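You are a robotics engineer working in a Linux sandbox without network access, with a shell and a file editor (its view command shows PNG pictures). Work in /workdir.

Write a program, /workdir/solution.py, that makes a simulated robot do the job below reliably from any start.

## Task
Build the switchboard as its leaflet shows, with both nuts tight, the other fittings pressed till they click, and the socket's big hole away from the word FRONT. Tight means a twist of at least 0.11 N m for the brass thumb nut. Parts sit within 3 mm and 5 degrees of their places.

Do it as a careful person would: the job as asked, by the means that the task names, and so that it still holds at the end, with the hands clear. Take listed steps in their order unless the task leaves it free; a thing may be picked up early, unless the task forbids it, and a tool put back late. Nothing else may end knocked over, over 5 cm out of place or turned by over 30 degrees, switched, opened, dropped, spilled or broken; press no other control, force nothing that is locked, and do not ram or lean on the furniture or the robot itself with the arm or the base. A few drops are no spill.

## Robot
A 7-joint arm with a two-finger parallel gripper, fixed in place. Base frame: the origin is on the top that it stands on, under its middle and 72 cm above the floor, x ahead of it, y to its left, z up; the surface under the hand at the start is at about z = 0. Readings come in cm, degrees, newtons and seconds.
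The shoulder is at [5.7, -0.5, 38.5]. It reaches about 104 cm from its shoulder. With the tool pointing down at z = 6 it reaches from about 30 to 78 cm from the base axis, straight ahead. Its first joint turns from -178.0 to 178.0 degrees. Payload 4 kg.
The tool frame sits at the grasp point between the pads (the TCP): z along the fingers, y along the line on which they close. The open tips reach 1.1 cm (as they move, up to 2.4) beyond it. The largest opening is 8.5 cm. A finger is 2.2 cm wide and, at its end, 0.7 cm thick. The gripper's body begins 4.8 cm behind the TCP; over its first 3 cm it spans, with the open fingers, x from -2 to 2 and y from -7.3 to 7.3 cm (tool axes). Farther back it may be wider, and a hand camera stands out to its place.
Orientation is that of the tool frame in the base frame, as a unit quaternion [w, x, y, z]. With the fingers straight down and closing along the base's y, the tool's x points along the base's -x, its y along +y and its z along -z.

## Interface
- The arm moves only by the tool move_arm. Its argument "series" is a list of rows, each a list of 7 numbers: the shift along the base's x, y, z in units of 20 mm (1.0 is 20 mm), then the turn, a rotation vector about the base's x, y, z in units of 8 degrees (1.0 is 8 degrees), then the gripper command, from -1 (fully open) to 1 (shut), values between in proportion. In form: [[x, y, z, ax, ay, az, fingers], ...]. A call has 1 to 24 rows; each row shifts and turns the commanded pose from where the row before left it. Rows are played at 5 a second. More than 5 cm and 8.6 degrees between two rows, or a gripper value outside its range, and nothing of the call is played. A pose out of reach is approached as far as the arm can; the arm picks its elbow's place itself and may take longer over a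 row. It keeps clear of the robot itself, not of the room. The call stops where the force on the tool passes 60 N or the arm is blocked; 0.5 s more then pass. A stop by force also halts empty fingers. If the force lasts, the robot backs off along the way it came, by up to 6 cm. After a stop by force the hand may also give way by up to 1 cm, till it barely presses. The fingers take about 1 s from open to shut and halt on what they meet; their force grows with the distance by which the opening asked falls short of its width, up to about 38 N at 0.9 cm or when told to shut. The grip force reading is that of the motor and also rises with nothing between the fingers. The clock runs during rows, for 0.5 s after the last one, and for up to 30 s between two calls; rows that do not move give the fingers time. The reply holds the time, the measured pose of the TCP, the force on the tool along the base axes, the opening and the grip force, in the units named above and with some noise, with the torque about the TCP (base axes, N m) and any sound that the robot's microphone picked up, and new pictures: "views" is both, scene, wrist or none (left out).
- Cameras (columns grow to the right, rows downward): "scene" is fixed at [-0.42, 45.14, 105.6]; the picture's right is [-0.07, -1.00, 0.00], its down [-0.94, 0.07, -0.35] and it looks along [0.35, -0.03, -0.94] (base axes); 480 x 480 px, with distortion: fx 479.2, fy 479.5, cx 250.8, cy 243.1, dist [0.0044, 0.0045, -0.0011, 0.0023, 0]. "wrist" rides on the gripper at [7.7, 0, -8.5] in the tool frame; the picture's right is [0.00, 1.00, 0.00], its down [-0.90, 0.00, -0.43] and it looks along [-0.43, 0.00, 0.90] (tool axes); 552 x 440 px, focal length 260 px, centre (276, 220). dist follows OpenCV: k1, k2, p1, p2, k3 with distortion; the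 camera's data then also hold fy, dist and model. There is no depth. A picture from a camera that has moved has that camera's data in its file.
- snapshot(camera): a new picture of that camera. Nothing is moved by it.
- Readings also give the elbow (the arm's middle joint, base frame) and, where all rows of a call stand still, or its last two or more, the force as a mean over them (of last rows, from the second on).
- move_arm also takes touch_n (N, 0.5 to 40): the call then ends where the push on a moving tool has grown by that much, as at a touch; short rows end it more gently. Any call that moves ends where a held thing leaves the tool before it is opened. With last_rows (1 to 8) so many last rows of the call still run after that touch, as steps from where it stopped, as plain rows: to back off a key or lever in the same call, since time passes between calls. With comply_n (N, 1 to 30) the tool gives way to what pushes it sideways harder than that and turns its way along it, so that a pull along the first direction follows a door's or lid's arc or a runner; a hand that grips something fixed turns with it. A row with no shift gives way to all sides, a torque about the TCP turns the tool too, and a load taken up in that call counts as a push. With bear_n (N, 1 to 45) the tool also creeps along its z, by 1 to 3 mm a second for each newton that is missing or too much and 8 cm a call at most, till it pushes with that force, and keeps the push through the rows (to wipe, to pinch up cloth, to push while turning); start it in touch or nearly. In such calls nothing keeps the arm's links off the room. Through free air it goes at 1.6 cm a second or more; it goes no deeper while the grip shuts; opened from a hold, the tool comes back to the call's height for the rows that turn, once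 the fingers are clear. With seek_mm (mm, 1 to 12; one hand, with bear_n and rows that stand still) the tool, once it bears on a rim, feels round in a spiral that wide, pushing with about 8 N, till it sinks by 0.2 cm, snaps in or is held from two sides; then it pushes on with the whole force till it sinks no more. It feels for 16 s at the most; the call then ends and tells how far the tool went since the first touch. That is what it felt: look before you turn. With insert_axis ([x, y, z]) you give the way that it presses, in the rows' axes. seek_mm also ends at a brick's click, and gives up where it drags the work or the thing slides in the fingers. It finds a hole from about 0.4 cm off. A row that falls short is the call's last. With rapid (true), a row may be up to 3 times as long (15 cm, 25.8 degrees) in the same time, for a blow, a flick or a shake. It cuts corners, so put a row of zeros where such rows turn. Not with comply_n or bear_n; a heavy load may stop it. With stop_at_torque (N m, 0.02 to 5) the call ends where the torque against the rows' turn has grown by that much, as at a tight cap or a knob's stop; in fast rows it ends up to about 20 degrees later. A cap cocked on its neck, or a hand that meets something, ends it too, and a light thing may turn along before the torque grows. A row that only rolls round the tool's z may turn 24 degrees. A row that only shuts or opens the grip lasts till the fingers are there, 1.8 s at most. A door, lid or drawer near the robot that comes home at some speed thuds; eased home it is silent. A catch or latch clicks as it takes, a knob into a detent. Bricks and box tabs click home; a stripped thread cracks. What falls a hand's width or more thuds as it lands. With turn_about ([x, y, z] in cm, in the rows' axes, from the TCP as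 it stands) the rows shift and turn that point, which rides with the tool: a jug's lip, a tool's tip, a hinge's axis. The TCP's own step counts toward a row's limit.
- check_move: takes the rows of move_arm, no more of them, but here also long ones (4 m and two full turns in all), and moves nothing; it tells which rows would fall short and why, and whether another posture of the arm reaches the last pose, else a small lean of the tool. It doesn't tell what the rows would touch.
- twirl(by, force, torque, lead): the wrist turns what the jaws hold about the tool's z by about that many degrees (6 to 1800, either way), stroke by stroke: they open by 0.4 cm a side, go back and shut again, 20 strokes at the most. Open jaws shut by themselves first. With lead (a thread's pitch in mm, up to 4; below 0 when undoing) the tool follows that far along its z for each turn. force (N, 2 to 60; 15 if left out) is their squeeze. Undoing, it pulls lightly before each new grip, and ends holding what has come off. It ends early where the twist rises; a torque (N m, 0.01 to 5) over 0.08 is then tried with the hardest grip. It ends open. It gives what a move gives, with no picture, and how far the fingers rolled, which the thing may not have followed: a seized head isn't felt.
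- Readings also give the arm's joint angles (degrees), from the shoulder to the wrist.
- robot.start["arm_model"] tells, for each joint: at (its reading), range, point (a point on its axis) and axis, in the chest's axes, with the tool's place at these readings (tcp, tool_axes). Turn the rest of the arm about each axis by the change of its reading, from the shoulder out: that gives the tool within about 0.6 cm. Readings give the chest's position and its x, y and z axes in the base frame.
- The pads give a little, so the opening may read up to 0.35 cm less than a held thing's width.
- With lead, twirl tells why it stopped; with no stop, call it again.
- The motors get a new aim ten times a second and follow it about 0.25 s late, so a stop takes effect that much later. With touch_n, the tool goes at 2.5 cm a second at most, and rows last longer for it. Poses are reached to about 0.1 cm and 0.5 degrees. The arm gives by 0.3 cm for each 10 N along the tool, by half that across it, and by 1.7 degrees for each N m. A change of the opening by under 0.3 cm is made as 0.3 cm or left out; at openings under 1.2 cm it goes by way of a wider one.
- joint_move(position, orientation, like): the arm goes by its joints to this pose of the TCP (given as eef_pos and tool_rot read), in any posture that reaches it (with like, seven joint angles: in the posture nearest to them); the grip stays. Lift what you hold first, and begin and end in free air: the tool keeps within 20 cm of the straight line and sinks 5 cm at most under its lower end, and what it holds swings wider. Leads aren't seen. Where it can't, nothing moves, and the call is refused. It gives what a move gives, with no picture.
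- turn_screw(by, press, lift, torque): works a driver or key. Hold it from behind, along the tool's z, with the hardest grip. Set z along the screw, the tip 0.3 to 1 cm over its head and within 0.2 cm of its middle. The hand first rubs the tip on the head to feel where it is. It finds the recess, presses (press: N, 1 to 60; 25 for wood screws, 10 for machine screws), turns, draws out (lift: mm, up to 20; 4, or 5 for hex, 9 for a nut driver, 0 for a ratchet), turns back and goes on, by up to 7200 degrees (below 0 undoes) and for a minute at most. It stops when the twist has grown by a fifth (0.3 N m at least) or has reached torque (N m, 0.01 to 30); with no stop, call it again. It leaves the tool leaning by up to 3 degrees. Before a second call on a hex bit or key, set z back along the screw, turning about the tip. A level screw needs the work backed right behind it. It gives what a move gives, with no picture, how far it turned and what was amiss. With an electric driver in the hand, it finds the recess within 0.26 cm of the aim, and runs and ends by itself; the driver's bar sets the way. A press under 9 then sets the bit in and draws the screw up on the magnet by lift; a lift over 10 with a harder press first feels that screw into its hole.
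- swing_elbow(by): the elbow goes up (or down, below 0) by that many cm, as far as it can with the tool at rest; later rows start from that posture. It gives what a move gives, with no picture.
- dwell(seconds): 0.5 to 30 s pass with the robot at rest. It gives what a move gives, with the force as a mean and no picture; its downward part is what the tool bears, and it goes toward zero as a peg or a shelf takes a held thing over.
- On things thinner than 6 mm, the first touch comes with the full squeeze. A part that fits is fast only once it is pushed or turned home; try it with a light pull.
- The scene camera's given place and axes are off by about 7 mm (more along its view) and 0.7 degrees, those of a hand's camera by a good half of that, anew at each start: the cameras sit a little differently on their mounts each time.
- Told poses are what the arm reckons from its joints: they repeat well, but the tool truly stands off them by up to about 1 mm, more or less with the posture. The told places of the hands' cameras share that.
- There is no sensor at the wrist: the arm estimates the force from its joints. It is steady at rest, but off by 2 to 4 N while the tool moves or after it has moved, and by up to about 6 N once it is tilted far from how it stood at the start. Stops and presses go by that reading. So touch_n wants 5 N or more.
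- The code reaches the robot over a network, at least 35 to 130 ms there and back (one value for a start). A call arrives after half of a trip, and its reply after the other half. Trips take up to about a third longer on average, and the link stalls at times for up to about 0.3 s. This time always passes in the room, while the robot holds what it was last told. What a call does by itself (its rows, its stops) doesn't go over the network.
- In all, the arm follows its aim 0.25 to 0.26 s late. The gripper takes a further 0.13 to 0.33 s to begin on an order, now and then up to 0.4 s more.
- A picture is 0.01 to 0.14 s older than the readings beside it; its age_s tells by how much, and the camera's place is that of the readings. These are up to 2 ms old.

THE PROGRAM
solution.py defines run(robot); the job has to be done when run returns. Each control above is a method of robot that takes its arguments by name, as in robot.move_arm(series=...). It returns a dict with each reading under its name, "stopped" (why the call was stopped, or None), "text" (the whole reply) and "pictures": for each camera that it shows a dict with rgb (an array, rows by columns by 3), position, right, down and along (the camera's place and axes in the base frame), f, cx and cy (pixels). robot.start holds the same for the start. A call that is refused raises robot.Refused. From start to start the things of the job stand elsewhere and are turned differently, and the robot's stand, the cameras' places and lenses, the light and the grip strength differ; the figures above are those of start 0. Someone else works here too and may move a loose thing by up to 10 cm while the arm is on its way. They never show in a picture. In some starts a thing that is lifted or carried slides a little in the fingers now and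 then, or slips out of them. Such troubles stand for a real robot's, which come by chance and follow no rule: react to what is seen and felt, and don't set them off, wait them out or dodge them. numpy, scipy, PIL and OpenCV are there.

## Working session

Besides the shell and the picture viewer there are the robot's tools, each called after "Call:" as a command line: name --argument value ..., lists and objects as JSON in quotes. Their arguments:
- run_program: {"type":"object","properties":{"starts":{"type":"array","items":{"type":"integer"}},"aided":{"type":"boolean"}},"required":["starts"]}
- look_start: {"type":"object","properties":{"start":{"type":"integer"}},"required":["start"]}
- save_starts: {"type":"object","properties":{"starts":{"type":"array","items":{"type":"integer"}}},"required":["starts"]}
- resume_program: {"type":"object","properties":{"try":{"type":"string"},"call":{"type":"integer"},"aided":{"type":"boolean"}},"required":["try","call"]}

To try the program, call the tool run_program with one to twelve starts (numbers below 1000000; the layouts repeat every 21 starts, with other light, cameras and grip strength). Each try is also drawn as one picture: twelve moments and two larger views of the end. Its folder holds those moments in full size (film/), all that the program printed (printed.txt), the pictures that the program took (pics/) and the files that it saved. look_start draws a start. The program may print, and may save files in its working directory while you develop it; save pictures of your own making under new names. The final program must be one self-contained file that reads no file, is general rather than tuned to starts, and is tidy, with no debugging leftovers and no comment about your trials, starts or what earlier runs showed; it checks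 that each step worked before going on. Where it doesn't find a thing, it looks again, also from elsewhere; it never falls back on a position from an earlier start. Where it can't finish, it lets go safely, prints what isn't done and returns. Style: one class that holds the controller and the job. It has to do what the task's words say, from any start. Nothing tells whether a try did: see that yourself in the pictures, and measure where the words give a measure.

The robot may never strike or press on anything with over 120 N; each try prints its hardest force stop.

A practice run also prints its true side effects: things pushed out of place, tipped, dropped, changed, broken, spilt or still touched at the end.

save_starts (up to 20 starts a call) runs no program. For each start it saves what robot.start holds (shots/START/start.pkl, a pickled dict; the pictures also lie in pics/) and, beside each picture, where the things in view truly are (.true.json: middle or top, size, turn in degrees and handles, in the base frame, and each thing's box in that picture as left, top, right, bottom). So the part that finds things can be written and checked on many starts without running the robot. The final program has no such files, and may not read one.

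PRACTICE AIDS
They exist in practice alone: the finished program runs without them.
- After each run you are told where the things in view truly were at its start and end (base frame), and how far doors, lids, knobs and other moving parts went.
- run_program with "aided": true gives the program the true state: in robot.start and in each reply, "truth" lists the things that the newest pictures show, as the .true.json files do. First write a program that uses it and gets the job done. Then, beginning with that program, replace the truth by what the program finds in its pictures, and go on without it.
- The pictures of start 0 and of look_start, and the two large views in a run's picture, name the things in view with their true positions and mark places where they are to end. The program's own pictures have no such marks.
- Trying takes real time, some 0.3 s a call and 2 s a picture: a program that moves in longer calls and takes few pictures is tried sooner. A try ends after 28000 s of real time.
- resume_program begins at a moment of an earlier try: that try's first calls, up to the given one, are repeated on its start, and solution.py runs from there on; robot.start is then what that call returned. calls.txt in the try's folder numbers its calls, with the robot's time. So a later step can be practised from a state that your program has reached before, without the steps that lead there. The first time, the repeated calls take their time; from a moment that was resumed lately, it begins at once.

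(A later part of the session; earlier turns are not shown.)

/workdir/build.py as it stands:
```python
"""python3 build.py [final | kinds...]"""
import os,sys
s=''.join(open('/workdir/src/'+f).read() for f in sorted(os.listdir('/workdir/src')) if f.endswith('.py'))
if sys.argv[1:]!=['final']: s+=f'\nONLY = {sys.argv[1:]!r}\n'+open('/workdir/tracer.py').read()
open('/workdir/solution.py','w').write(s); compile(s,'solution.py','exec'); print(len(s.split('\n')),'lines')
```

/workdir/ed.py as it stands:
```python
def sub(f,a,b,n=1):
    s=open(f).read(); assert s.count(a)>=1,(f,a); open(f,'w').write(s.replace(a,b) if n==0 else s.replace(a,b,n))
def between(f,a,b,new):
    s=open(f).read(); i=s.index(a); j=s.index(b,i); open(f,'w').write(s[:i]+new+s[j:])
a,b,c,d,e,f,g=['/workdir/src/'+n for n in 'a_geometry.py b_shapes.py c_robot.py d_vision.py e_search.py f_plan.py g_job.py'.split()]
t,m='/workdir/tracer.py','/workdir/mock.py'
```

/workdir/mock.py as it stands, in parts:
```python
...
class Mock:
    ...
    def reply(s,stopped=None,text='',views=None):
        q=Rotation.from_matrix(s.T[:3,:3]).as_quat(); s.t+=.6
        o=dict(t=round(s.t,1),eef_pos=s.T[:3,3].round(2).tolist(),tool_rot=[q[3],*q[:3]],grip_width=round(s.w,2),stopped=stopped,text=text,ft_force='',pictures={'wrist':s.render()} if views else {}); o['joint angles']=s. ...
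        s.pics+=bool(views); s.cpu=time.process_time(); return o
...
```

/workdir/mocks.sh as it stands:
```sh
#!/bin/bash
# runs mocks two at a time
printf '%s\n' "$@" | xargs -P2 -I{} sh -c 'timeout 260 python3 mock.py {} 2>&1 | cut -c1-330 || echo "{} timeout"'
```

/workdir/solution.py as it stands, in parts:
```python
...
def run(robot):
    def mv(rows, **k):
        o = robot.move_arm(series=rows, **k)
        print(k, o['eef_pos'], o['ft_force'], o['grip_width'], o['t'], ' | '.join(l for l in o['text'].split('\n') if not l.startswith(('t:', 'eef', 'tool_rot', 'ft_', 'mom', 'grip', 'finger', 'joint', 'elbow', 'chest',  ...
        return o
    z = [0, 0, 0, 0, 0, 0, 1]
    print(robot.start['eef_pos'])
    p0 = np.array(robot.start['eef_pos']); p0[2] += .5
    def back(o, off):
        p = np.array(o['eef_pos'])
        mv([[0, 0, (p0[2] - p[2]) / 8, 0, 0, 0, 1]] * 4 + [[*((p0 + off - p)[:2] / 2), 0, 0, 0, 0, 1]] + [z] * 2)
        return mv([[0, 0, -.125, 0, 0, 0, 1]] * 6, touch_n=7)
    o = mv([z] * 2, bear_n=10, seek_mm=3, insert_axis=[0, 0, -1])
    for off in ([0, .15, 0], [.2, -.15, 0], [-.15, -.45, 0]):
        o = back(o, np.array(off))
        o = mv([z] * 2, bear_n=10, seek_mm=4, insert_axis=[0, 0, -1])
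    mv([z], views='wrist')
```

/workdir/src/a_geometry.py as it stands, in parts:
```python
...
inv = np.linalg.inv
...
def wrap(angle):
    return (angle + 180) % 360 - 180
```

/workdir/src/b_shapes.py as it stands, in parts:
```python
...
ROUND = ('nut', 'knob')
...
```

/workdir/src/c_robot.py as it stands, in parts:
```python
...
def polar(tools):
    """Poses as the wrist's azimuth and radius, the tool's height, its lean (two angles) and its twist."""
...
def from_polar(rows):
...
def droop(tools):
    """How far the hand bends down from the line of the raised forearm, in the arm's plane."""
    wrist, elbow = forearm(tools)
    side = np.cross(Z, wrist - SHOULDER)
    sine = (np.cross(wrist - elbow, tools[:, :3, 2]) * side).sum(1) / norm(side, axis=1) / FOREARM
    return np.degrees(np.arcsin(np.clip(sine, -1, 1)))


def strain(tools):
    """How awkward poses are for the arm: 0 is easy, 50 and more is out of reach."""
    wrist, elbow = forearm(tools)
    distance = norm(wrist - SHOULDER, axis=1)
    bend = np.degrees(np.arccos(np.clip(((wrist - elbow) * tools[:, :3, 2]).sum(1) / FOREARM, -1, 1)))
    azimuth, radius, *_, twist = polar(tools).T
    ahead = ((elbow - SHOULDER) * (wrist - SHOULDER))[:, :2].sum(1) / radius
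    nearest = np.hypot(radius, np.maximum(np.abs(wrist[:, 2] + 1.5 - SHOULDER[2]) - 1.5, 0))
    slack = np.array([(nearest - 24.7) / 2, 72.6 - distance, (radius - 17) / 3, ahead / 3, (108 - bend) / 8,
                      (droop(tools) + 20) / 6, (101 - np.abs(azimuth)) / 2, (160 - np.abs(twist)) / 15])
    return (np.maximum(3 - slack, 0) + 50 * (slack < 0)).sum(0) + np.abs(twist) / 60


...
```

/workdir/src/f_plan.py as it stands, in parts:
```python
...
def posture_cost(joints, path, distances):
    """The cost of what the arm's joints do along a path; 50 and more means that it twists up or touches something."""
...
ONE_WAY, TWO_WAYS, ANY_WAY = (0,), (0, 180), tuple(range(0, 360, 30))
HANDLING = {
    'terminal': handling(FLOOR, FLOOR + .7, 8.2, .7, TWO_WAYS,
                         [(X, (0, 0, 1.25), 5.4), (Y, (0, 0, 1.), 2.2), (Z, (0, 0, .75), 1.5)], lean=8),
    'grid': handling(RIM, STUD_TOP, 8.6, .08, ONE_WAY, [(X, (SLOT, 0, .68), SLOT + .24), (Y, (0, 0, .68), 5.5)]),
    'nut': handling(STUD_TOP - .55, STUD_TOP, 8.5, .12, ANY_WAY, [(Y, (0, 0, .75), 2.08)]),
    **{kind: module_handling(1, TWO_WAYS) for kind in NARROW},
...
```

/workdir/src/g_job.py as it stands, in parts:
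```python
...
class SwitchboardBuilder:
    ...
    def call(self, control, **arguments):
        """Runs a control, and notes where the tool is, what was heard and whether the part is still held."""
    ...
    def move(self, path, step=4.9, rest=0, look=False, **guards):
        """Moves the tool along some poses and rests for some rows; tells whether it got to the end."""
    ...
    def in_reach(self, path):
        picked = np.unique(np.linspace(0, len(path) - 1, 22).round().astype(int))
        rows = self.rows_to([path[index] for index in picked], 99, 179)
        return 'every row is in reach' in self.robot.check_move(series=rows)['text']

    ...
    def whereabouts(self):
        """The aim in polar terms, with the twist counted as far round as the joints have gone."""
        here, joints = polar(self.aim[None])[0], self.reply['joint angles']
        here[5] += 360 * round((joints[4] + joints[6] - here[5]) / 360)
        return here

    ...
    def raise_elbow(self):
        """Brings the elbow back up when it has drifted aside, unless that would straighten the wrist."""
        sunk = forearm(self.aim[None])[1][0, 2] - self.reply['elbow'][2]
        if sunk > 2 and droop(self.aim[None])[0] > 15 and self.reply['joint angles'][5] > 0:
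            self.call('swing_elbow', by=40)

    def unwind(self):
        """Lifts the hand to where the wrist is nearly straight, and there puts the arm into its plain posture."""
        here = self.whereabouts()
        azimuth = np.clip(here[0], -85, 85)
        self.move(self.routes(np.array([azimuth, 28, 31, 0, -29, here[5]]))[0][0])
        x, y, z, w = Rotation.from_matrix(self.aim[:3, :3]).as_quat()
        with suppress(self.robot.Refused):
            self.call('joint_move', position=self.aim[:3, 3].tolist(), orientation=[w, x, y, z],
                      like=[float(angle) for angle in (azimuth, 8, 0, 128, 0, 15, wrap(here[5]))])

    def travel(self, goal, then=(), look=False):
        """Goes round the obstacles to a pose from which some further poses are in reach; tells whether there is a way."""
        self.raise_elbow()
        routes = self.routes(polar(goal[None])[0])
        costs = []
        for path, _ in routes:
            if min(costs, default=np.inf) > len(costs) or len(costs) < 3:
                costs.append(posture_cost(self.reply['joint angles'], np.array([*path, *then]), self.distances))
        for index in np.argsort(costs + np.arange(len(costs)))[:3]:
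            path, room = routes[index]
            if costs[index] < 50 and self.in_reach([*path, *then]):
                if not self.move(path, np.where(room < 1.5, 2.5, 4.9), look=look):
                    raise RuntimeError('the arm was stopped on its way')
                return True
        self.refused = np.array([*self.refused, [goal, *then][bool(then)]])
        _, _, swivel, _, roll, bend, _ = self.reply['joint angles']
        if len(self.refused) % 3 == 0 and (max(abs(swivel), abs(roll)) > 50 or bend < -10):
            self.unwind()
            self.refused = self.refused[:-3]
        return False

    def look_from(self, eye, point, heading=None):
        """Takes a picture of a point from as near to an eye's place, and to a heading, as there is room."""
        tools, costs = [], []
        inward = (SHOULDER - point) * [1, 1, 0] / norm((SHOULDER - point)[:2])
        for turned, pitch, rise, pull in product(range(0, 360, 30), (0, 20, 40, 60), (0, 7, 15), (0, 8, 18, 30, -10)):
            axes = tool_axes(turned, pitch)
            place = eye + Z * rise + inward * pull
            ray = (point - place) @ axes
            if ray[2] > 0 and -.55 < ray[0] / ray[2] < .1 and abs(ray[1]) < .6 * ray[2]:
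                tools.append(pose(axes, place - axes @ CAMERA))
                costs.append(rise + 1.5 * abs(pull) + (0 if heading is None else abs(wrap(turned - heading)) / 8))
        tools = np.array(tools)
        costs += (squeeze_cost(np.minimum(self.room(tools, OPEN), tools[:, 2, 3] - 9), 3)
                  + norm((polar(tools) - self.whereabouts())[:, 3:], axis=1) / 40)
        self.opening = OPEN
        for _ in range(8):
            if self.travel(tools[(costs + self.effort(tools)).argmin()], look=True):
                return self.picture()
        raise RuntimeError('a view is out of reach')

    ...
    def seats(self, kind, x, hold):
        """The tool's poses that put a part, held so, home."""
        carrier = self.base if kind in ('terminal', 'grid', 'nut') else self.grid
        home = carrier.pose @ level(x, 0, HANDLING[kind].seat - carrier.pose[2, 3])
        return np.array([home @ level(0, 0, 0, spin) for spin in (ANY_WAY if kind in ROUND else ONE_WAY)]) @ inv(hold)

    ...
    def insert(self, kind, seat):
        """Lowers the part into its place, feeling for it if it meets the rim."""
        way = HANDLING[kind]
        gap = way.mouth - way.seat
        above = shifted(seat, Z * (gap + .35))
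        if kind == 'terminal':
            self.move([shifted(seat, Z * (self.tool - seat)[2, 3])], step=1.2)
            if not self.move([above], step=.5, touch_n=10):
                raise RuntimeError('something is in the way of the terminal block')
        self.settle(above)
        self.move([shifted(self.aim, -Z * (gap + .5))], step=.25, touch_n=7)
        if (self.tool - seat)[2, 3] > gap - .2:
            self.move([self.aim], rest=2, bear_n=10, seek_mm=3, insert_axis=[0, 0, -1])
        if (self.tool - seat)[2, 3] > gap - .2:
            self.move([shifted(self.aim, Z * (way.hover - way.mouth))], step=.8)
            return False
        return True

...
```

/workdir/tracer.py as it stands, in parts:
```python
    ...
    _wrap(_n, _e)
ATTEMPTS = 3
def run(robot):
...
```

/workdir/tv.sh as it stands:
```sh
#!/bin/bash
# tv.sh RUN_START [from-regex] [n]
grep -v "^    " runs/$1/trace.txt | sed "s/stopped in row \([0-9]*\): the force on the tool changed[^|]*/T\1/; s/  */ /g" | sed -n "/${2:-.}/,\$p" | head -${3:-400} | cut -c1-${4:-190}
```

```bash
cd /workdir && cat > /tmp/e1.py <<'EOF'
from ed import *
between(g, "    def unwind(self):", "    def look_from(", '''    def unwind(self):
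        """Brings the arm into its plain posture, high over the table; tells whether it was out of it."""
        _, _, swivel, _, roll, bend, _ = self.reply['joint angles']
        if max(abs(swivel), abs(roll)) < 12 and bend > 25:
            return False
        azimuth, *_, twist = self.whereabouts()
        azimuth = np.clip(azimuth, -85, 85)
        if self.follow_route(from_polar(np.array([[azimuth, 40, 28, 0, 0, np.clip(twist, -120, 120)]]))[0]):
            self.call('swing_elbow', by=40)
            return True
        self.move(self.routes(np.array([azimuth, 28, 31, 0, -29, twist]))[0][0])
        x, y, z, w = Rotation.from_matrix(self.aim[:3, :3]).as_quat()
        with suppress(self.robot.Refused):
            self.call('joint_move', position=self.aim[:3, 3].tolist(), orientation=[w, x, y, z],
                      like=[float(angle) for angle in (azimuth, 8, 0, 128, 0, 15, wrap(twist))])
        return True

    def follow_route(self, goal, then=(), look=False):
        """Takes the best route that suits the arm's joints as they are; tells whether there is one."""
        routes = self.routes(polar(goal[None])[0])
        costs = []
        for path, _ in routes:
            if min(costs, default=np.inf) > len(costs) or len(costs) < 3:
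                costs.append(posture_cost(self.reply['joint angles'], np.array([*path, *then]), self.distances))
        for index in np.argsort(costs + np.arange(len(costs)))[:3]:
            path, room = routes[index]
            if costs[index] < 50 and self.in_reach([*path, *then]):
                if not self.move(path, np.where(room < 1.5, 2.5, 4.9), look=look):
                    raise RuntimeError('the arm was stopped on its way')
                return True
        return False

    def travel(self, goal, then=(), look=False):
        """Goes round the obstacles to a pose from which some further poses are in reach; tells whether it could."""
        self.raise_elbow()
        if self.follow_route(goal, then, look) or (self.unwind() and self.follow_route(goal, then, look)):
            return True
        self.refused = np.array([*self.refused, [goal, *then][bool(then)]])
        return False

''')
sub(g, "for spin in (ANY_WAY if kind in ROUND else ONE_WAY)]) @ inv(hold)", "for spin in HANDLING[kind].spins]) @ inv(hold)")
sub(g, "(self.tool - seat)[2, 3] > gap - .2:", "(self.tool - seat)[2, 3] > .6 * gap:", 0)
sub(g, "seek_mm=3", "seek_mm=4")
sub(c, "(droop(tools) + 20) / 6, ", "(droop(tools) + 20) / 10, ")
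sub(t, "ATTEMPTS = 3", "ATTEMPTS = 5")
EOF
PYTHONPATH=. python3 /tmp/e1.py && python3 build.py && ./mocks.sh 6 12 1 3 2>&1 | grep -v "is built"
```

```text
1795 lines
== 6 t 925 compute 68 calls 335 pics 49 lifts 20 refusals 3 noway 0 swings 11 [] []
== 12 t 949 compute 80 calls 329 pics 43 lifts 20 refusals 0 noway 3 swings 11 [] []
== 1 t 998 compute 87 calls 381 pics 49 lifts 24 refusals 0 noway 5 swings 13 [] []
== 3 t 1009 compute 93 calls 389 pics 47 lifts 24 refusals 0 noway 8 swings 20 [] []
```

Call:
run_program --starts '[1,2,3,4,5,6,7,12]' --aided true

```text
start 1: the program ran to its end; ended at 2127 s after 929 calls; force stops 0; side effects: none; picture: runs/024_start1/film.png
truly, at the start (base frame, cm): switchboard base middle [31.2, 30.1, 3.7], turned -88.0 degrees; grid frame middle [18.8, 30.1, 0.4], turned -99.0 degrees; terminal block middle [35.2, 50.9, 0.8], turned -46.0 degrees; brass thumb nut middle [19.1, 47.8, 0.5], turned 103.0 degrees; brass thumb nut middle [13.4, 12.1, 0.5], turned -64.0 degrees; rocker module middle [14.1, 62.2, 1.1], turned 131.0 degrees; rocker module middle [26.2, 50.7, 1.1], turned -45.0 degrees; rocker module middle [23.5, 6.4, 1.1], turned 26.0 degrees; fan regulator module middle [44.6, 68.6, 2.3], turned 3.0 degrees; red indicator module middle [44.3, 10.2, 1.1], turned 114.0 degrees; socket module middle [28.2, 60.4, 1.8], turned -177.0 degrees; black charger module middle [17.1, 71.0, 1.1], turned -7.0 degrees; cover plate middle [40.8, 30.0, 0.7], turned -90.0 degrees; regulator knob middle [31.4, 77.4, 0.8], turned -52.0 degrees
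truly, at the end (base frame, cm): switchboard base middle [31.3, 30.1, 3.7], turned -88.0 degrees; grid frame middle [31.2, 30.1, 6.0], turned -88.0 degrees; brass thumb nut middle [30.8, 42.5, 6.8], turned 74.0 degrees; brass thumb nut middle [31.7, 17.7, 6.8], turned -61.0 degrees; rocker module middle [31.1, 34.8, 6.2], turned 92.0 degrees; rocker module middle [31.0, 37.2, 6.2], turned -88.0 degrees; rocker module middle [30.9, 39.5, 6.2], turned -89.0 degrees; fan regulator module middle [31.2, 31.3, 6.5], turned 92.0 degrees; red indicator module middle [6.0, 60.0, 1.9], turned -20.0 degrees; socket module middle [28.2, 60.4, 1.8], turned -177.0 degrees; black charger module middle [17.1, 71.0, 1.1], turned -7.0 degrees; cover plate middle [40.8, 30.0, 0.7], turned -90.0 degrees; regulator knob middle [31.4, 77.4, 0.8], turned -52.0 degrees
Setback: the grid slipped out of the fingers.
Setback: the nut slipped out of the fingers.
Setback: the rocker could not be lined up.
Setback: the indicator slipped out of the fingers.
Setback: the indicator could not be taken.
Setback: the indicator could not be taken.
Setback: the indicator could not be taken.
Setback: the indicator could not be taken.
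Stopped, as the indicator could not be fitted. Not fitted: indicator, socket, charger, cover, knob.
t 2126.9 calls 929

start 2: the program ran to its end; ended at 1094 s after 385 calls; force stops 0; side effects: none; picture: runs/024_start2/film.png
truly, at the start (base frame, cm): switchboard base middle [29.7, 32.5, 3.7], turned -89.0 degrees; grid frame middle [15.8, 30.6, 0.4], turned -102.0 degrees; terminal block middle [33.5, 60.7, 0.8], turned 175.0 degrees; brass thumb nut middle [24.6, 59.5, 0.5], turned -93.0 degrees; brass thumb nut middle [33.6, 2.7, 0.5], turned 40.0 degrees; rocker module middle [15.1, 62.0, 1.1], turned -56.0 degrees; rocker module middle [33.0, 75.2, 1.1], turned 49.0 degrees; rocker module middle [51.0, 7.3, 1.1], turned 25.0 degrees; fan regulator module middle [11.9, 73.1, 2.3], turned 11.0 degrees; red indicator module middle [40.1, 9.7, 1.1], turned 39.0 degrees; socket module middle [17.9, 50.9, 1.8], turned 142.0 degrees; black charger module middle [25.1, 65.3, 1.1], turned -90.0 degrees; cover plate middle [41.6, 28.8, 0.7], turned -90.0 degrees; regulator knob middle [42.7, 74.6, 0.8], turned -69.0 degrees; switchboard leaflet middle [56.7, 40.4, 13.3], turned -88.0 degrees
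truly, at the end (base frame, cm): switchboard base middle [29.6, 32.5, 3.7], turned -89.0 degrees; grid frame middle [29.6, 32.5, 6.0], turned -88.0 degrees; rocker module middle [29.4, 39.6, 6.2], turned -88.0 degrees; rocker module middle [29.5, 37.2, 6.2], turned 92.0 degrees; rocker module middle [29.3, 41.9, 6.3], turned -89.0 degrees; fan regulator module middle [29.6, 33.7, 6.5], turned -89.0 degrees; red indicator module middle [29.7, 30.2, 6.1], turned 92.0 degrees; socket module middle [29.8, 26.6, 6.0], turned -88.0 degrees; black charger module middle [29.9, 23.1, 6.0], turned 91.0 degrees; cover plate middle [29.6, 32.5, 7.1], turned 91.0 degrees; regulator knob middle [29.6, 33.7, 8.6], turned -66.0 degrees; switchboard leaflet middle [56.7, 40.4, 13.3], turned -88.0 degrees
The switchboard is built.
t 1094.1 calls 385

start 3: the program ran to its end; ended at 1490 s after 558 calls; force stops 0; side effects: none; picture: runs/024_start3/film.png
truly, at the start (base frame, cm): switchboard base middle [30.2, 28.1, 3.7], turned -90.0 degrees; grid frame middle [18.2, 28.4, 0.4], turned -85.0 degrees; terminal block middle [28.8, 75.6, 0.8], turned -150.0 degrees; brass thumb nut middle [32.0, 47.3, 0.5], turned 43.0 degrees; brass thumb nut middle [18.0, 9.3, 0.5], turned -58.0 degrees; rocker module middle [13.4, 69.2, 1.1], turned 38.0 degrees; rocker module middle [15.4, 48.8, 1.1], turned 73.0 degrees; rocker module middle [30.3, 5.5, 1.1], turned -99.0 degrees; fan regulator module middle [22.1, 60.5, 2.3], turned -80.0 degrees; red indicator module middle [37.0, 8.0, 1.1], turned -84.0 degrees; socket module middle [36.5, 60.2, 1.8], turned -97.0 degrees; black charger module middle [31.6, 52.9, 1.1], turned 81.0 degrees; cover plate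 middle [40.5, 32.4, 0.7], turned -90.0 degrees; regulator knob middle [29.7, 66.1, 0.8], turned -108.0 degrees; switchboard leaflet middle [55.6, 38.7, 13.3], turned -92.0 degrees
truly, at the end (base frame, cm): switchboard base middle [30.1, 28.1, 3.7], turned -90.0 degrees; grid frame middle [30.1, 28.2, 6.0], turned -90.0 degrees; terminal block middle [30.1, 28.1, 2.4], turned 90.0 degrees; brass thumb nut middle [30.0, 15.7, 6.8], turned 68.0 degrees; brass thumb nut middle [30.1, 40.5, 6.8], turned -19.0 degrees; rocker module middle [30.1, 32.9, 6.2], turned -91.0 degrees; rocker module middle [30.1, 35.2, 6.2], turned -91.0 degrees; rocker module middle [30.1, 37.6, 6.2], turned -90.0 degrees; fan regulator module middle [30.1, 29.4, 6.5], turned -91.0 degrees; socket module middle [36.5, 60.2, 1.8], turned -97.0 degrees; black charger module middle [31.6, 52.9, 1.1], turned 81.0 degrees; cover plate middle [40.5, 32.4, 0.7], turned -90.0 degrees; regulator knob middle [29.7, 66.1, 0.8], turned -108.0 degrees
Setback: the indicator slipped out of the fingers.
Setback: the indicator is not in sight.
Setback: the indicator is not in sight.
Setback: the indicator is not in sight.
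Setback: the indicator is not in sight.
Stopped, as the indicator could not be fitted. Not fitted: indicator, socket, charger, cover, knob.
t 1490.3 calls 558

start 4: the program ran to its end; ended at 1131 s after 374 calls; force stops 0; side effects: none; picture: runs/024_start4/film.png
truly, at the start (base frame, cm): switchboard base middle [30.3, 25.0, 3.7], turned -90.0 degrees; grid frame middle [20.1, 25.2, 0.4], turned -87.0 degrees; terminal block middle [38.3, 55.9, 0.8], turned -68.0 degrees; brass thumb nut middle [26.8, 46.4, 0.5], turned -20.0 degrees; brass thumb nut middle [30.2, 4.9, 0.5], turned 171.0 degrees; rocker module middle [21.0, 47.8, 1.1], turned 34.0 degrees; rocker module middle [23.7, 72.2, 1.1], turned -38.0 degrees; rocker module middle [52.4, 5.2, 1.1], turned -97.0 degrees; fan regulator module middle [47.4, 59.4, 2.3], turned 67.0 degrees; red indicator module middle [41.5, 10.8, 1.1], turned 74.0 degrees; socket module middle [19.1, 57.6, 1.8], turned 124.0 degrees; black charger module middle [14.9, 67.7, 1.1], turned 29.0 degrees; cover plate middle [39.8, 32.0, 0.7], turned -87.0 degrees; regulator knob middle [10.7, 32.4, 0.8], turned -99.0 degrees
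truly, at the end (base frame, cm): switchboard base middle [30.4, 24.8, 3.7], turned -90.0 degrees; grid frame middle [30.3, 24.9, 6.0], turned -89.0 degrees; rocker module middle [30.3, 34.3, 6.2], turned -90.0 degrees; rocker module middle [30.3, 32.0, 6.2], turned -90.0 degrees; rocker module middle [30.3, 29.6, 6.2], turned -89.0 degrees; fan regulator module middle [30.3, 26.1, 6.5], turned 91.0 degrees; red indicator module middle [30.4, 22.6, 6.1], turned 91.0 degrees; socket module middle [30.4, 19.0, 6.0], turned -90.0 degrees; black charger module middle [30.4, 15.5, 6.0], turned -90.0 degrees; cover plate middle [30.3, 24.9, 7.1], turned -89.0 degrees; regulator knob middle [30.3, 26.1, 8.6], turned -129.0 degrees; switchboard leaflet middle [58.2, 32.1, 13.3], turned -90.0 degrees
The switchboard is built.
t 1130.7 calls 374

start 5: the program ran to its end; ended at 624 s after 143 calls; force stops 0; side effects: none; picture: runs/024_start5/film.png
truly, at the start (base frame, cm): switchboard base middle [30.3, 40.0, 3.7], turned -90.0 degrees; grid frame middle [20.7, 42.8, 0.4], turned -90.0 degrees; terminal block middle [39.7, 57.9, 0.8], turned -126.0 degrees; brass thumb nut middle [11.2, 51.8, 0.5], turned 169.0 degrees; brass thumb nut middle [10.9, 27.3, 0.5], turned -76.0 degrees; rocker module middle [19.9, 64.8, 1.1], turned 78.0 degrees; rocker module middle [15.4, 73.6, 1.1], turned 92.0 degrees; rocker module middle [40.0, 11.0, 1.1], turned 168.0 degrees; fan regulator module middle [7.9, 41.2, 2.3], turned -150.0 degrees; red indicator module middle [32.8, 16.9, 1.1], turned -134.0 degrees; socket module middle [34.7, 76.2, 1.8], turned -118.0 degrees; black charger module middle [30.9, 68.3, 1.1], turned -164.0 degrees; cover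 plate middle [43.2, 35.2, 0.7], turned -89.0 degrees; regulator knob middle [20.3, 81.2, 0.8], turned 85.0 degrees; switchboard leaflet middle [57.9, 51.5, 13.3], turned -90.0 degrees; steel thumb nut middle [34.8, 8.5, 0.5], turned -90.0 degrees
truly, at the end (base frame, cm): switchboard base middle [30.2, 40.0, 3.7], turned -90.0 degrees; grid frame middle [30.2, 40.0, 6.0], turned -90.0 degrees; terminal block middle [30.2, 40.0, 2.4], turned -90.0 degrees; brass thumb nut middle [30.2, 27.6, 6.8], turned 114.0 degrees; brass thumb nut middle [30.3, 52.4, 6.8], turned -97.0 degrees; rocker module middle [19.9, 64.8, 1.1], turned 78.0 degrees; rocker module middle [15.4, 73.6, 1.1], turned 92.0 degrees; rocker module middle [16.2, 28.3, 1.1], turned -180.0 degrees; fan regulator module middle [7.9, 41.2, 2.3], turned -150.0 degrees; red indicator module middle [32.8, 16.9, 1.1], turned -134.0 degrees; socket module middle [34.7, 76.2, 1.8], turned -118.0 degrees; black charger module middle [30.9, 68.3, 1.1], turned -164.0 degrees; cover plate middle [43.2, 35.2, 0.7], turned -89.0 degrees; regulator knob middle [20.3, 81.2, 0.8], turned 85.0 degrees; steel thumb nut middle [34.8, 8.5, 0.5], turned -90.0 degrees; steel thumb nut middle [28.8, 8.5, 0.5], turned -90.0 degrees
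Setback: the fingers met something on the way to the grid.
Setback: the fingers met something on the way to the rocker.
Setback: the fingers met something on the way to the rocker.
Setback: the fingers met something on the way to the rocker.
Setback: the fingers met something on the way to the rocker.
Setback: the fingers met something on the way to the rocker.
Stopped, as the rocker could not be fitted. Not fitted: rocker, rocker, rocker, regulator, indicator, socket, charger, cover, knob.
t 624.1 calls 143

start 6: the program ran to its end; ended at 1081 s after 368 calls; force stops 0; side effects: none; picture: runs/024_start6/film.png
truly, at the start (base frame, cm): switchboard base middle [26.0, 28.6, 3.7], turned -93.0 degrees; grid frame middle [14.0, 26.7, 0.4], turned -90.0 degrees; terminal block middle [3.1, 56.3, 0.8], turned 2.0 degrees; brass thumb nut middle [10.0, 45.2, 0.5], turned -76.0 degrees; brass thumb nut middle [19.9, 4.2, 0.5], turned -17.0 degrees; rocker module middle [23.4, 62.1, 1.1], turned -165.0 degrees; rocker module middle [31.6, 72.9, 1.1], turned 179.0 degrees; rocker module middle [51.9, 13.9, 1.1], turned -18.0 degrees; fan regulator module middle [25.8, 54.2, 2.3], turned 160.0 degrees; red indicator module middle [31.9, 8.6, 1.1], turned -84.0 degrees; socket module middle [33.0, 56.7, 1.8], turned -96.0 degrees; black charger module middle [5.1, 37.6, 1.1], turned -134.0 degrees; cover plate middle [35.8, 30.0, 0.7], turned -90.0 degrees; regulator knob middle [25.2, 68.9, 0.8], turned -60.0 degrees; switchboard leaflet middle [51.8, 47.2, 13.3], turned -86.0 degrees
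truly, at the end (base frame, cm): switchboard base middle [26.0, 28.5, 3.7], turned -93.0 degrees; grid frame middle [26.0, 28.5, 6.0], turned -93.0 degrees; rocker module middle [26.3, 35.5, 6.2], turned -93.0 degrees; rocker module middle [26.2, 33.2, 6.2], turned 87.0 degrees; rocker module middle [26.4, 37.9, 6.2], turned -93.0 degrees; fan regulator module middle [26.1, 29.7, 6.6], turned 89.0 degrees; red indicator module middle [25.9, 26.1, 6.2], turned 87.0 degrees; socket module middle [25.8, 22.6, 6.0], turned -92.0 degrees; black charger module middle [25.6, 19.1, 6.0], turned -93.0 degrees; cover plate middle [26.0, 28.5, 7.1], turned -93.0 degrees; regulator knob middle [26.1, 29.7, 8.6], turned -96.0 degrees; switchboard leaflet middle [51.8, 47.2, 13.3], turned -86.0 degrees
Setback: the rocker slipped out of the fingers.
The switchboard is built.
t 1080.9 calls 368

start 7: the program ran to its end; ended at 2789 s after 1623 calls; force stops 0; side effects: none; picture: runs/024_start7/film.png
truly, at the start (base frame, cm): switchboard base middle [30.2, -25.7, 3.7], turned 178.0 degrees; grid frame middle [31.2, -15.5, 0.4], turned 179.0 degrees; terminal block middle [68.6, -38.9, 0.8], turned 50.0 degrees; brass thumb nut middle [57.1, -21.8, 0.5], turned 88.0 degrees; brass thumb nut middle [9.8, -15.5, 0.5], turned 153.0 degrees; rocker module middle [29.8, -2.5, 1.1], turned -25.0 degrees; rocker module middle [51.5, -28.5, 1.1], turned -122.0 degrees; rocker module middle [10.8, -36.4, 1.1], turned -156.0 degrees; fan regulator module middle [72.3, -15.2, 2.3], turned -52.0 degrees; red indicator module middle [4.6, -25.5, 1.1], turned -132.0 degrees; socket module middle [60.5, -11.0, 1.8], turned 62.0 degrees; black charger module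 middle [59.6, -36.3, 1.1], turned -173.0 degrees; cover plate middle [29.5, -36.9, 0.7], turned -177.0 degrees; regulator knob middle [62.9, -24.6, 0.8], turned -153.0 degrees; switchboard leaflet middle [39.3, -52.1, 13.3], turned -180.0 degrees
truly, at the end (base frame, cm): switchboard base middle [29.9, -25.8, 3.7], turned 178.0 degrees; grid frame middle [30.0, -25.8, 6.0], turned 178.0 degrees; terminal block middle [29.9, -25.8, 2.4], turned -2.0 degrees; brass thumb nut middle [17.5, -25.2, 6.8], turned -32.0 degrees; brass thumb nut middle [42.3, -26.3, 6.8], turned 179.0 degrees; rocker module middle [33.1, -12.6, 1.1], turned -40.0 degrees; rocker module middle [37.0, -26.0, 6.2], turned 178.0 degrees; rocker module middle [39.4, -26.1, 6.2], turned -2.0 degrees; fan regulator module middle [72.3, -15.2, 2.3], turned -52.0 degrees; red indicator module middle [4.6, -25.5, 1.1], turned -132.0 degrees; socket module middle [60.5, -11.0, 1.8], turned 62.0 degrees; black charger module middle [59.6, -36.3, 1.1], turned -173.0 degrees; cover plate middle [29.5, -36.9, 0.7], turned -177.0 degrees; regulator knob middle [62.9, -24.6, 0.8], turned -153.0 degrees; switchboard leaflet middle [39.3, -52.1, 13.3], turned -180.0 degrees
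Setback: the nut slipped out of the fingers.
Setback: the rocker could not be taken.
Setback: the rocker could not be taken.
Setback: the rocker could not be taken.
Setback: the rocker could not be taken.
Setback: the rocker could not be taken.
Stopped, as the rocker could not be fitted. Not fitted: rocker, regulator, indicator, socket, charger, cover, knob.
t 2788.9 calls 1623

start 12: the program ran to its end; ended at 1071 s after 368 calls; force stops 0; side effects: none; picture: runs/024_start12/film.png
truly, at the start (base frame, cm): switchboard base middle [30.5, 3.7, 3.7], turned -88.0 degrees; grid frame middle [20.5, 6.1, 0.4], turned -94.0 degrees; terminal block middle [17.5, 28.2, 0.8], turned 5.0 degrees; brass thumb nut middle [30.5, 24.4, 0.5], turned -90.0 degrees; brass thumb nut middle [16.8, -15.3, 0.5], turned -99.0 degrees; rocker module middle [19.9, 35.5, 1.1], turned -63.0 degrees; rocker module middle [35.4, 47.7, 1.1], turned 108.0 degrees; rocker module middle [39.6, -17.6, 1.1], turned -158.0 degrees; fan regulator module middle [8.3, 34.9, 2.3], turned -111.0 degrees; red indicator module middle [20.5, -22.1, 1.1], turned 83.0 degrees; socket module middle [51.0, 39.3, 1.8], turned 127.0 degrees; black charger module middle [45.7, 50.3, 1.1], turned 111.0 degrees; cover plate middle [40.2, 6.9, 0.7], turned -89.0 degrees; regulator knob middle [25.2, 23.9, 0.8], turned -62.0 degrees; switchboard leaflet middle [56.3, 5.9, 13.3], turned -92.0 degrees
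truly, at the end (base frame, cm): switchboard base middle [30.7, 3.8, 3.7], turned -88.0 degrees; grid frame middle [30.7, 3.8, 6.0], turned -88.0 degrees; rocker module middle [30.5, 8.5, 6.2], turned 92.0 degrees; rocker module middle [30.4, 13.2, 6.2], turned 92.0 degrees; fan regulator module middle [30.6, 5.0, 6.5], turned -88.0 degrees; red indicator module middle [30.8, 1.5, 6.1], turned 92.0 degrees; socket module middle [30.9, -2.1, 6.0], turned -88.0 degrees; black charger module middle [31.0, -5.6, 6.0], turned 92.0 degrees; cover plate middle [30.7, 3.8, 7.1], turned -88.0 degrees; regulator knob middle [30.6, 5.0, 8.6], turned -87.0 degrees; switchboard leaflet middle [56.3, 5.9, 13.3], turned -92.0 degrees
The switchboard is built.
t 1071.2 calls 368
```

```bash
cd /workdir && ./tv.sh 024_start1 "=== ('indicator" 42 230 | grep -v "follow_ass"; echo; ./tv.sh 024_start1 "=== ('indicator" 400 230 | sed -n 70,84p
```

```text
===== ('indicator', 2.35) t=939.9
#313 t940 plan_grasp() -> grasp[ 3. 44. 3. 13. 9. -56.] fin0 p-16 sk12 w4.5 c144 
#316 t949 travel() -> True P[46.09 7.26 9.26][ 13. 9. -54.] q[ 17 50 26 106 -46 49 -14] 
#316 t949 recognise() -> indicator[44.16 10.25 1.09] y-65.6 up0.05 ag0.94 tr1.52 
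#316 t949 plan_grasp() -> grasp[ 3. 44. 3. 13. 9. -56.] fin0 p-16 sk12 w4.5 c140 
 #319 move_ {'touch_n': 10} z2.48 F[0.7, 0.0, 0.3] w6.88 
#321 t956 take() -> True w4.68 [-2.95 -0. 2.43] rot[54.17 0. -0. ]
#321 t956 plan_set_down(2.35) -> P[10.16 38.69 3.58][71. -7. 85.] 
 #324 swing q[ 31 24 41 107 -19 56 -35]
#324 t966 unwind() -> True q[ 31 24 41 107 -19 56 -35]
#324 t966 travel() -> False P[10.16 38.69 6.08][71. -7. 85.] q[ 31 24 41 107 -19 56 -35] c127 max[ 26 90 27 141 110 59 222] end[ 14 87 -8 129 -95 59 219] room3@33/35 elbow[45. 15. 38.]
#324 t966 plan_set_down(2.35) -> P[18.01 28.35 3.58][ -32. 63. -153.] 
 #327 move_ {} z10.1 F[-2.1, 0.3, -1.3] w1.87 stopped in row 8: the held thing left the tool; the commanded pose is now the measured one
!! #327 t976 travel: the indicator slipped out of the fingers
 #328 move_ {'touch_n': 25} z14.24 F[-1.7, -0.4, -2.1] w0.0 
 #329 swing q[ 98 70 13 81 16 92 -154]
#331 t987 travel() -> True P[19.43 26.26 19.5 ][ 0. 0. -93.] q[ 56 20 -8 131 7 28 -100] c97 max[116 92 43 107 19 96 140] end[ 114 92 42 64 -10 96 -140] room-0@32/34 elbow[-12. 38. 36.]
#333 t990 travel() -> True P[10.04 31.24 17.38][ -16. 12. -128.] q[ 99 32 2 120 23 42 -146] 
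#333 t990 take_stock([2], [19.94 25.74 0. ], 24) -> None 
#333 t990 search(indicator) -> None 
#333 t990 plan_grasp() -> grasp[85. 47. 2. -4. 42. 5.] fin0 p-42 sk0 w4.5 c223 
#335 t997 travel() -> True P[10.11 30.33 7.69][-3. 42. 5.] q[ 64 69 -36 91 32 77 -25] 
#335 t997 recognise() -> indicator[10.14 25.09 1.86] y90.8 up-1.00 ag0.79 tr1.36 
#335 t997 plan_grasp() -> grasp[85. 46. 2. -4. 42. 6.] fin0 p-42 sk0 w4.5 c218 
 #338 move_ {'touch_n': 10} z2.41 F[-1.2, -0.2, -0.3] w6.12 
#340 t1004 take() -> True w4.54 [-1.24 0. -0.62] rot[38.34 -0. 0. ]
#340 t1004 plan_set_down(2.35) -> P[11.35 54.59 1.58][ 50. 10. 101.] 
 #341 swing q[82 63 -6 96 9 64 -2]
#344 t1013 travel() -> True P[11.35 54.59 4.08][ 50. 10. 101.] q[ 31 89 -58 80 17 42 97] 
 #345 move_ {'touch_n': 7} z2.24 F[0.1, 1.3, 4.1] w4.54 T7
#347 t1018 plan_grasp() -> grasp[ 98. 60. 3. -21. 11. 62.] fin0 p-24 sk0 w4.5 c125 
 #348 swing q[ 49 71 -12 80 -47 57 142]
#351 t1028 travel() -> True P[ 6.53 56.34 9.08][-21. 12. 59.] q[115 66 32 68 -9 62 67] 
#351 t1028 recognise() -> indicator[10.65 54.77 1.1 ] y160.0 up0.05 ag0.88 tr1.48 
#351 t1028 plan_grasp() -> grasp[ 98. 60. 3. -21. 11. 62.] fin0 p-24 sk0 w4.5 c122 
 #354 move_ {'touch_n': 10} z2.65 F[0.4, -0.8, -0.4] w6.08 
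#356 t1035 take() -> True w4.46 [-2.57 0. 2.98] rot[51.05 0. -0. ]
#356 t1035 plan_set_down(2.35) -> P[ 7.39 59.49 3.65][62. 9. 99.] 
 #357 swing q[107 66 17 70 7 58 57]
#359 t1042 travel() -> True P[ 7.39 59.49 6.15][62. 9. 99.] q[ 44 85 -36 71 -31 52 130] 
 #360 move_ {'touch_n': 7} z3.81 F[0.3, 1.4, 7.7] w4.46 

#383 t1088 recognise() -> rocker[ 5.87 60.01 1.92] y160.3 up1.00 ag0.68 tr1.24 
#385 t1092 travel() -> True P[15.04 56.28 17.38][ 15. -14. 47.] q[ 84 42 17 97 -46 37 84] 
#387 t1095 travel() -> True P[ 1.04 56.25 17.38][ 10. -17. 30.] q[101 41 17 101 -46 30 70] 
#387 t1095 follow_assembly([2]) -> True base[31.21 30.11 3.7 ] y-88.0 up1.00 ag0.66 tr1.20 grid[31.11 30.11 6. ] y-88.1 up1.00 ag0.00 tr1.46
#387 t1095 take_stock([2], [ 5.87 60.01 0. ], 24) -> None 
#387 t1095 search(indicator) -> None 
#387 t1095 plan_grasp() -> grasp[90. 60. 5. 0. -0. 70.] fin1 p0 sk0 w4.5 c4 
#389 t1099 travel() -> True P[ 5.64 60.06 11.65][ 0. -0. 70.] q[101 58 22 72 -23 55 85] 
#389 t1099 recognise() -> rocker[ 5.84 60.01 1.92] y160.2 up1.00 ag0.67 tr1.25 
#391 t1103 travel() -> True P[15.01 56.28 17.38][ 15. -14. 47.] q[ 83 42 16 96 -46 37 84] 
#393 t1106 travel() -> True P[ 1.01 56.24 17.38][ 10. -17. 30.] q[101 41 17 101 -46 30 70] 
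#393 t1106 follow_assembly([2]) -> True base[31.24 30.11 3.7 ] y-88.0 up1.00 ag0.73 tr1.20 grid[31.11 30.11 6. ] y-88.1 up1.00 ag0.00 tr1.46
#393 t1106 take_stock([2], [ 5.84 60.01 0. ], 24) -> None 
#393 t1106 search(indicator) -> None 
#393 t1106 plan_grasp() -> grasp[90. 60. 5. 0. -0. 70.] fin1 p0 sk0 w4.5 c4 
```

```bash
cd /workdir && ./tv.sh 024_start5 "=== ('grid" 12 230; ./tv.sh 024_start5 "=== ('rocker" 30 230; echo;  tac runs/024_start7/trace.txt | sed -n '1,/=====/p' | tac | grep -v "^    " | sed 's/  */ /g' | head -36 | cut -c1-230
```

```text
===== ('grid', 0) t=84.0
#34 t84 plan_grasp() -> grasp[ 70. 43. 2. 0. 0. -70.] fin1 p0 sk0 w2.6 c2 
#36 t87 travel() -> True P[20.68 40.38 9.47][ 0. 0. -70.] q[ 68 44 -2 110 5 26 -74] 
#36 t87 recognise() -> grid[20.62 42.74 0.37] y-89.6 up1.00 ag0.89 tr1.47 
#36 t87 plan_grasp() -> grasp[ 70. 43. 2. 0. 0. -70.] fin1 p0 sk0 w2.6 c2 
 #39 move_ {'touch_n': 10} z2.99 F[0.9, 0.0, 2.1] w4.2 T11
!! #39 t91 take: the fingers met something on the way to the grid
 #40 move_ {'touch_n': 25} z9.0 F[0.1, -1.3, -0.5] w4.2 
#40 t94 plan_grasp() -> grasp[ 70. 43. 2. 0. 0. -70.] fin1 p0 sk0 w2.6 c2 
#42 t96 travel() -> True P[20.65 40.39 9.46][ 0. 0. -70.] q[ 68 44 -3 110 4 26 -73] 
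#42 t96 take_stock([1], [20.62 42.74 0.37], 14) -> None 
#42 t96 recognise() -> None 
===== ('rocker', -9.4) t=549.9
#98 t550 plan_grasp() -> grasp[25. 37. 3. -8. 2. 53.] fin0 p-8 sk0 w3.7 c205 
#100 t555 travel() -> True P[39.75 12.27 9.51][-8. 3. 51.] q[ 24 42 -4 121 29 23 24] 
#100 t555 recognise() -> rocker[39.98 10.99 1.1 ] y-11.5 up0.05 ag0.73 tr1.27 
#100 t555 plan_grasp() -> grasp[25. 37. 3. -8. 2. 53.] fin0 p-8 sk0 w3.7 c202 
 #103 move_ {'touch_n': 10} z2.6 F[0.8, 0.1, -2.2] w5.24 
#105 t562 take() -> True w3.88 [-0.03 -1.85 1.55] rot[-0. 57.3 -0. ]
#105 t562 plan_set_down(-9.4) -> P[16.12 28.43 2.62][-5. 7. 14.] 
#107 t566 travel() -> True P[16.12 28.43 5.12][-5. 7. 14.] q[ 73 47 -2 127 27 14 -12] 
 #108 move_ {'touch_n': 7} z2.64 F[0.2, 0.3, -0.9] w3.88 
#110 t571 plan_grasp() -> grasp[ 41. 43. 2. 27. 32. 139.] fin0 p42 sk0 w4.5 c129 
#112 t577 travel() -> True P[22.78 28.19 7.69][ 25. 34. 143.] q[ 3 79 -59 99 34 62 108] 
#112 t577 recognise() -> rocker[16.2 28.3 1.1] y0.5 up0.05 ag0.82 tr1.39 
#112 t577 plan_grasp() -> grasp[ 41. 43. 2. 27. 32. 139.] fin0 p42 sk0 w4.5 c124 
 #115 move_ {'touch_n': 10} z4.59 F[2.7, 1.2, 0.2] w6.04 T7
!! #115 t580 take: the fingers met something on the way to the rocker
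 #116 move_ {'touch_n': 25} z9.89 F[1.2, 1.2, 0.4] w6.04 
#116 t583 plan_grasp() -> grasp[ 41. 43. 2. 27. 32. 139.] fin0 p42 sk0 w4.5 c124 
 #117 swing q[ 36 56 -4 102 -25 59 162]
#119 t588 travel() -> True P[22.72 28.36 7.69][ 25. 34. 143.] q[ 33 60 -6 100 -22 58 161] 
#119 t588 recognise() -> rocker[16.19 28.28 1.1 ] y0.6 up0.05 ag0.80 tr1.38 
#119 t588 plan_grasp() -> grasp[ 41. 43. 2. 27. 32. 140.] fin0 p42 sk0 w4.5 c124 
 #122 move_ {'touch_n': 10} z4.66 F[3.4, 2.4, 0.5] w6.04 T7
!! #122 t591 take: the fingers met something on the way to the rocker
 #123 move_ {'touch_n': 25} z9.99 F[3.1, 1.9, -0.7] w6.04 
#123 t594 plan_grasp() -> grasp[ 41. 43. 2. 27. 32. 140.] fin0 p42 sk0 w4.5 c124 
#125 t596 travel() -> True P[22.71 28.35 7.69][ 25. 34. 143.] q[ 29 60 -13 100 -16 56 155] 
#125 t596 recognise() -> rocker[16.23 28.28 1.09] y0.6 up0.05 ag0.77 tr1.35 
#125 t596 plan_grasp() -> grasp[ 41. 43. 2. 27. 32. 140.] fin0 p42 sk0 w4.5 c125 
 #128 move_ {'touch_n': 10} z4.64 F[1.8, 2.7, -0.3] w6.04 T7

===== ('rocker', -4.7) t=710.6
#175 t711 plan_grasp() -> grasp[-11. 32. 3. 4. 15. -14.] fin0 p-16 sk0 w4.5 c204 
 #176 swing q[-23 38 24 113 -25 35 61]
#178 t716 travel() -> True P[31.15 -3.1 9.27][ 4. 16. -14.] q[ 6 44 24 129 -38 33 26] 
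#178 t716 recognise() -> rocker[29.94 -2.51 1.1 ] y154.5 up0.05 ag0.67 tr1.25 
#178 t716 plan_grasp() -> grasp[-11. 32. 3. 4. 15. -15.] fin0 p-16 sk0 w4.5 c202 
 #181 move_ {'touch_n': 10} z2.47 F[-1.5, 0.3, 2.1] w6.12 
#183 t724 take() -> True w4.52 [2.8 0. 0.74] rot[-55.83 -0. 0. ]
#183 t724 plan_set_down(-4.7) -> P[ 32.75 -12.31 2.48][ 3. 16. -12.] 
#185 t727 travel() -> True P[ 32.75 -12.31 4.98][ 3. 16. -12.] q[-11 52 25 120 -42 34 29] 
 #186 move_ {'touch_n': 7} z2.48 F[-1.9, -2.2, 5.0] w4.52 
#188 t732 plan_grasp() -> grasp[-27. 33. 3. 2. 8. -13.] fin0 p-8 sk0 w4.5 c201 
#190 t734 travel() -> True P[ 33.26 -12.74 9.72][ 2. 8. -13.] q[ -7 42 28 127 -42 30 29] 
#190 t734 recognise() -> rocker[ 33.28 -12.63 1.1 ] y139.4 up0.05 ag0.58 tr1.14 
#190 t734 plan_grasp() -> grasp[-26. 33. 3. 2. 8. -14.] fin0 p-8 sk0 w4.5 c201 
 #193 move_ {'touch_n': 10} z2.77 F[-1.8, -1.3, 2.7] w6.09 
#195 t742 take() -> True w4.49 [3.02 0. 1.39] rot[-57.08 -0. 0. ]
#195 t742 plan_set_down(-4.7) -> P[ 32.51 -12.11 2.8 ][ 2. 8. -13.] 
#197 t744 travel() -> True P[ 32.51 -12.11 5.3 ][ 2. 8. -13.] q[-14 48 17 129 -50 19 36] 
 #198 move_ {'touch_n': 7} z2.8 F[-2.7, -1.1, 7.1] w4.49 
#200 t749 plan_grasp() -> grasp[-27. 33. 3. 2. 8. -13.] fin0 p-8 sk0 w4.5 c201 
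#202 t751 travel() -> True P[ 33.26 -12.74 9.72][ 2. 8. -13.] q[ -7 42 28 128 -43 29 30] 
#202 t751 recognise() -> rocker[ 33.24 -12.62 1.1 ] y139.8 up0.05 ag0.58 tr1.16 
#202 t751 plan_grasp() -> grasp[-26. 33. 3. 2. 8. -14.] fin0 p-8 sk0 w4.5 c201 
 #205 move_ {'touch_n': 10} z2.79 F[-1.8, -2.6, 3.2] w6.09 
#207 t758 take() -> True w4.52 [2.98 0. 1.4 ] rot[-57.08 -0. 0. ]
#207 t758 plan_set_down(-4.7) -> P[ 32.54 -12.14 2.8 ][ 2. 8. -13.] 
#209 t761 travel() -> True P[ 32.54 -12.14 5.3 ][ 2. 8. -13.] q[-14 48 18 129 -50 20 36] 
 #210 move_ {'touch_n': 7} z2.79 F[-1.3, -0.6, 3.6] w4.52 stopped in row 7: the force on the tool changed by as much as was asked; 's line, as far along as the tool got
#212 t767 plan_grasp() -> grasp[-27. 33. 3. 2. 8. -13.] fin0 p-8 sk0 w4.5 c201 
#214 t768 travel() -> True P[ 33.26 -12.74 9.72][ 2. 8. -13.] q[ -8 42 26 128 -42 28 30] 
#214 t768 recognise() -> rocker[ 33.31 -12.72 1.1 ] y139.4 up0.05 ag0.57 tr1.14 
#214 t768 plan_grasp() -> grasp[-27. 33. 3. 2. 8. -14.] fin0 p-8 sk0 w4.5 c201 
 #217 move_ {'touch_n': 10} z2.75 F[-1.6, -1.1, 2.2] w6.09 
#219 t776 take() -> True w4.52 [3. 0. 1.35] rot[-57.08 -0. 0. ]
#219 t776 plan_set_down(-4.7) -> P[ 32.52 -12.12 2.75][ 2. 8. -13.] 
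```

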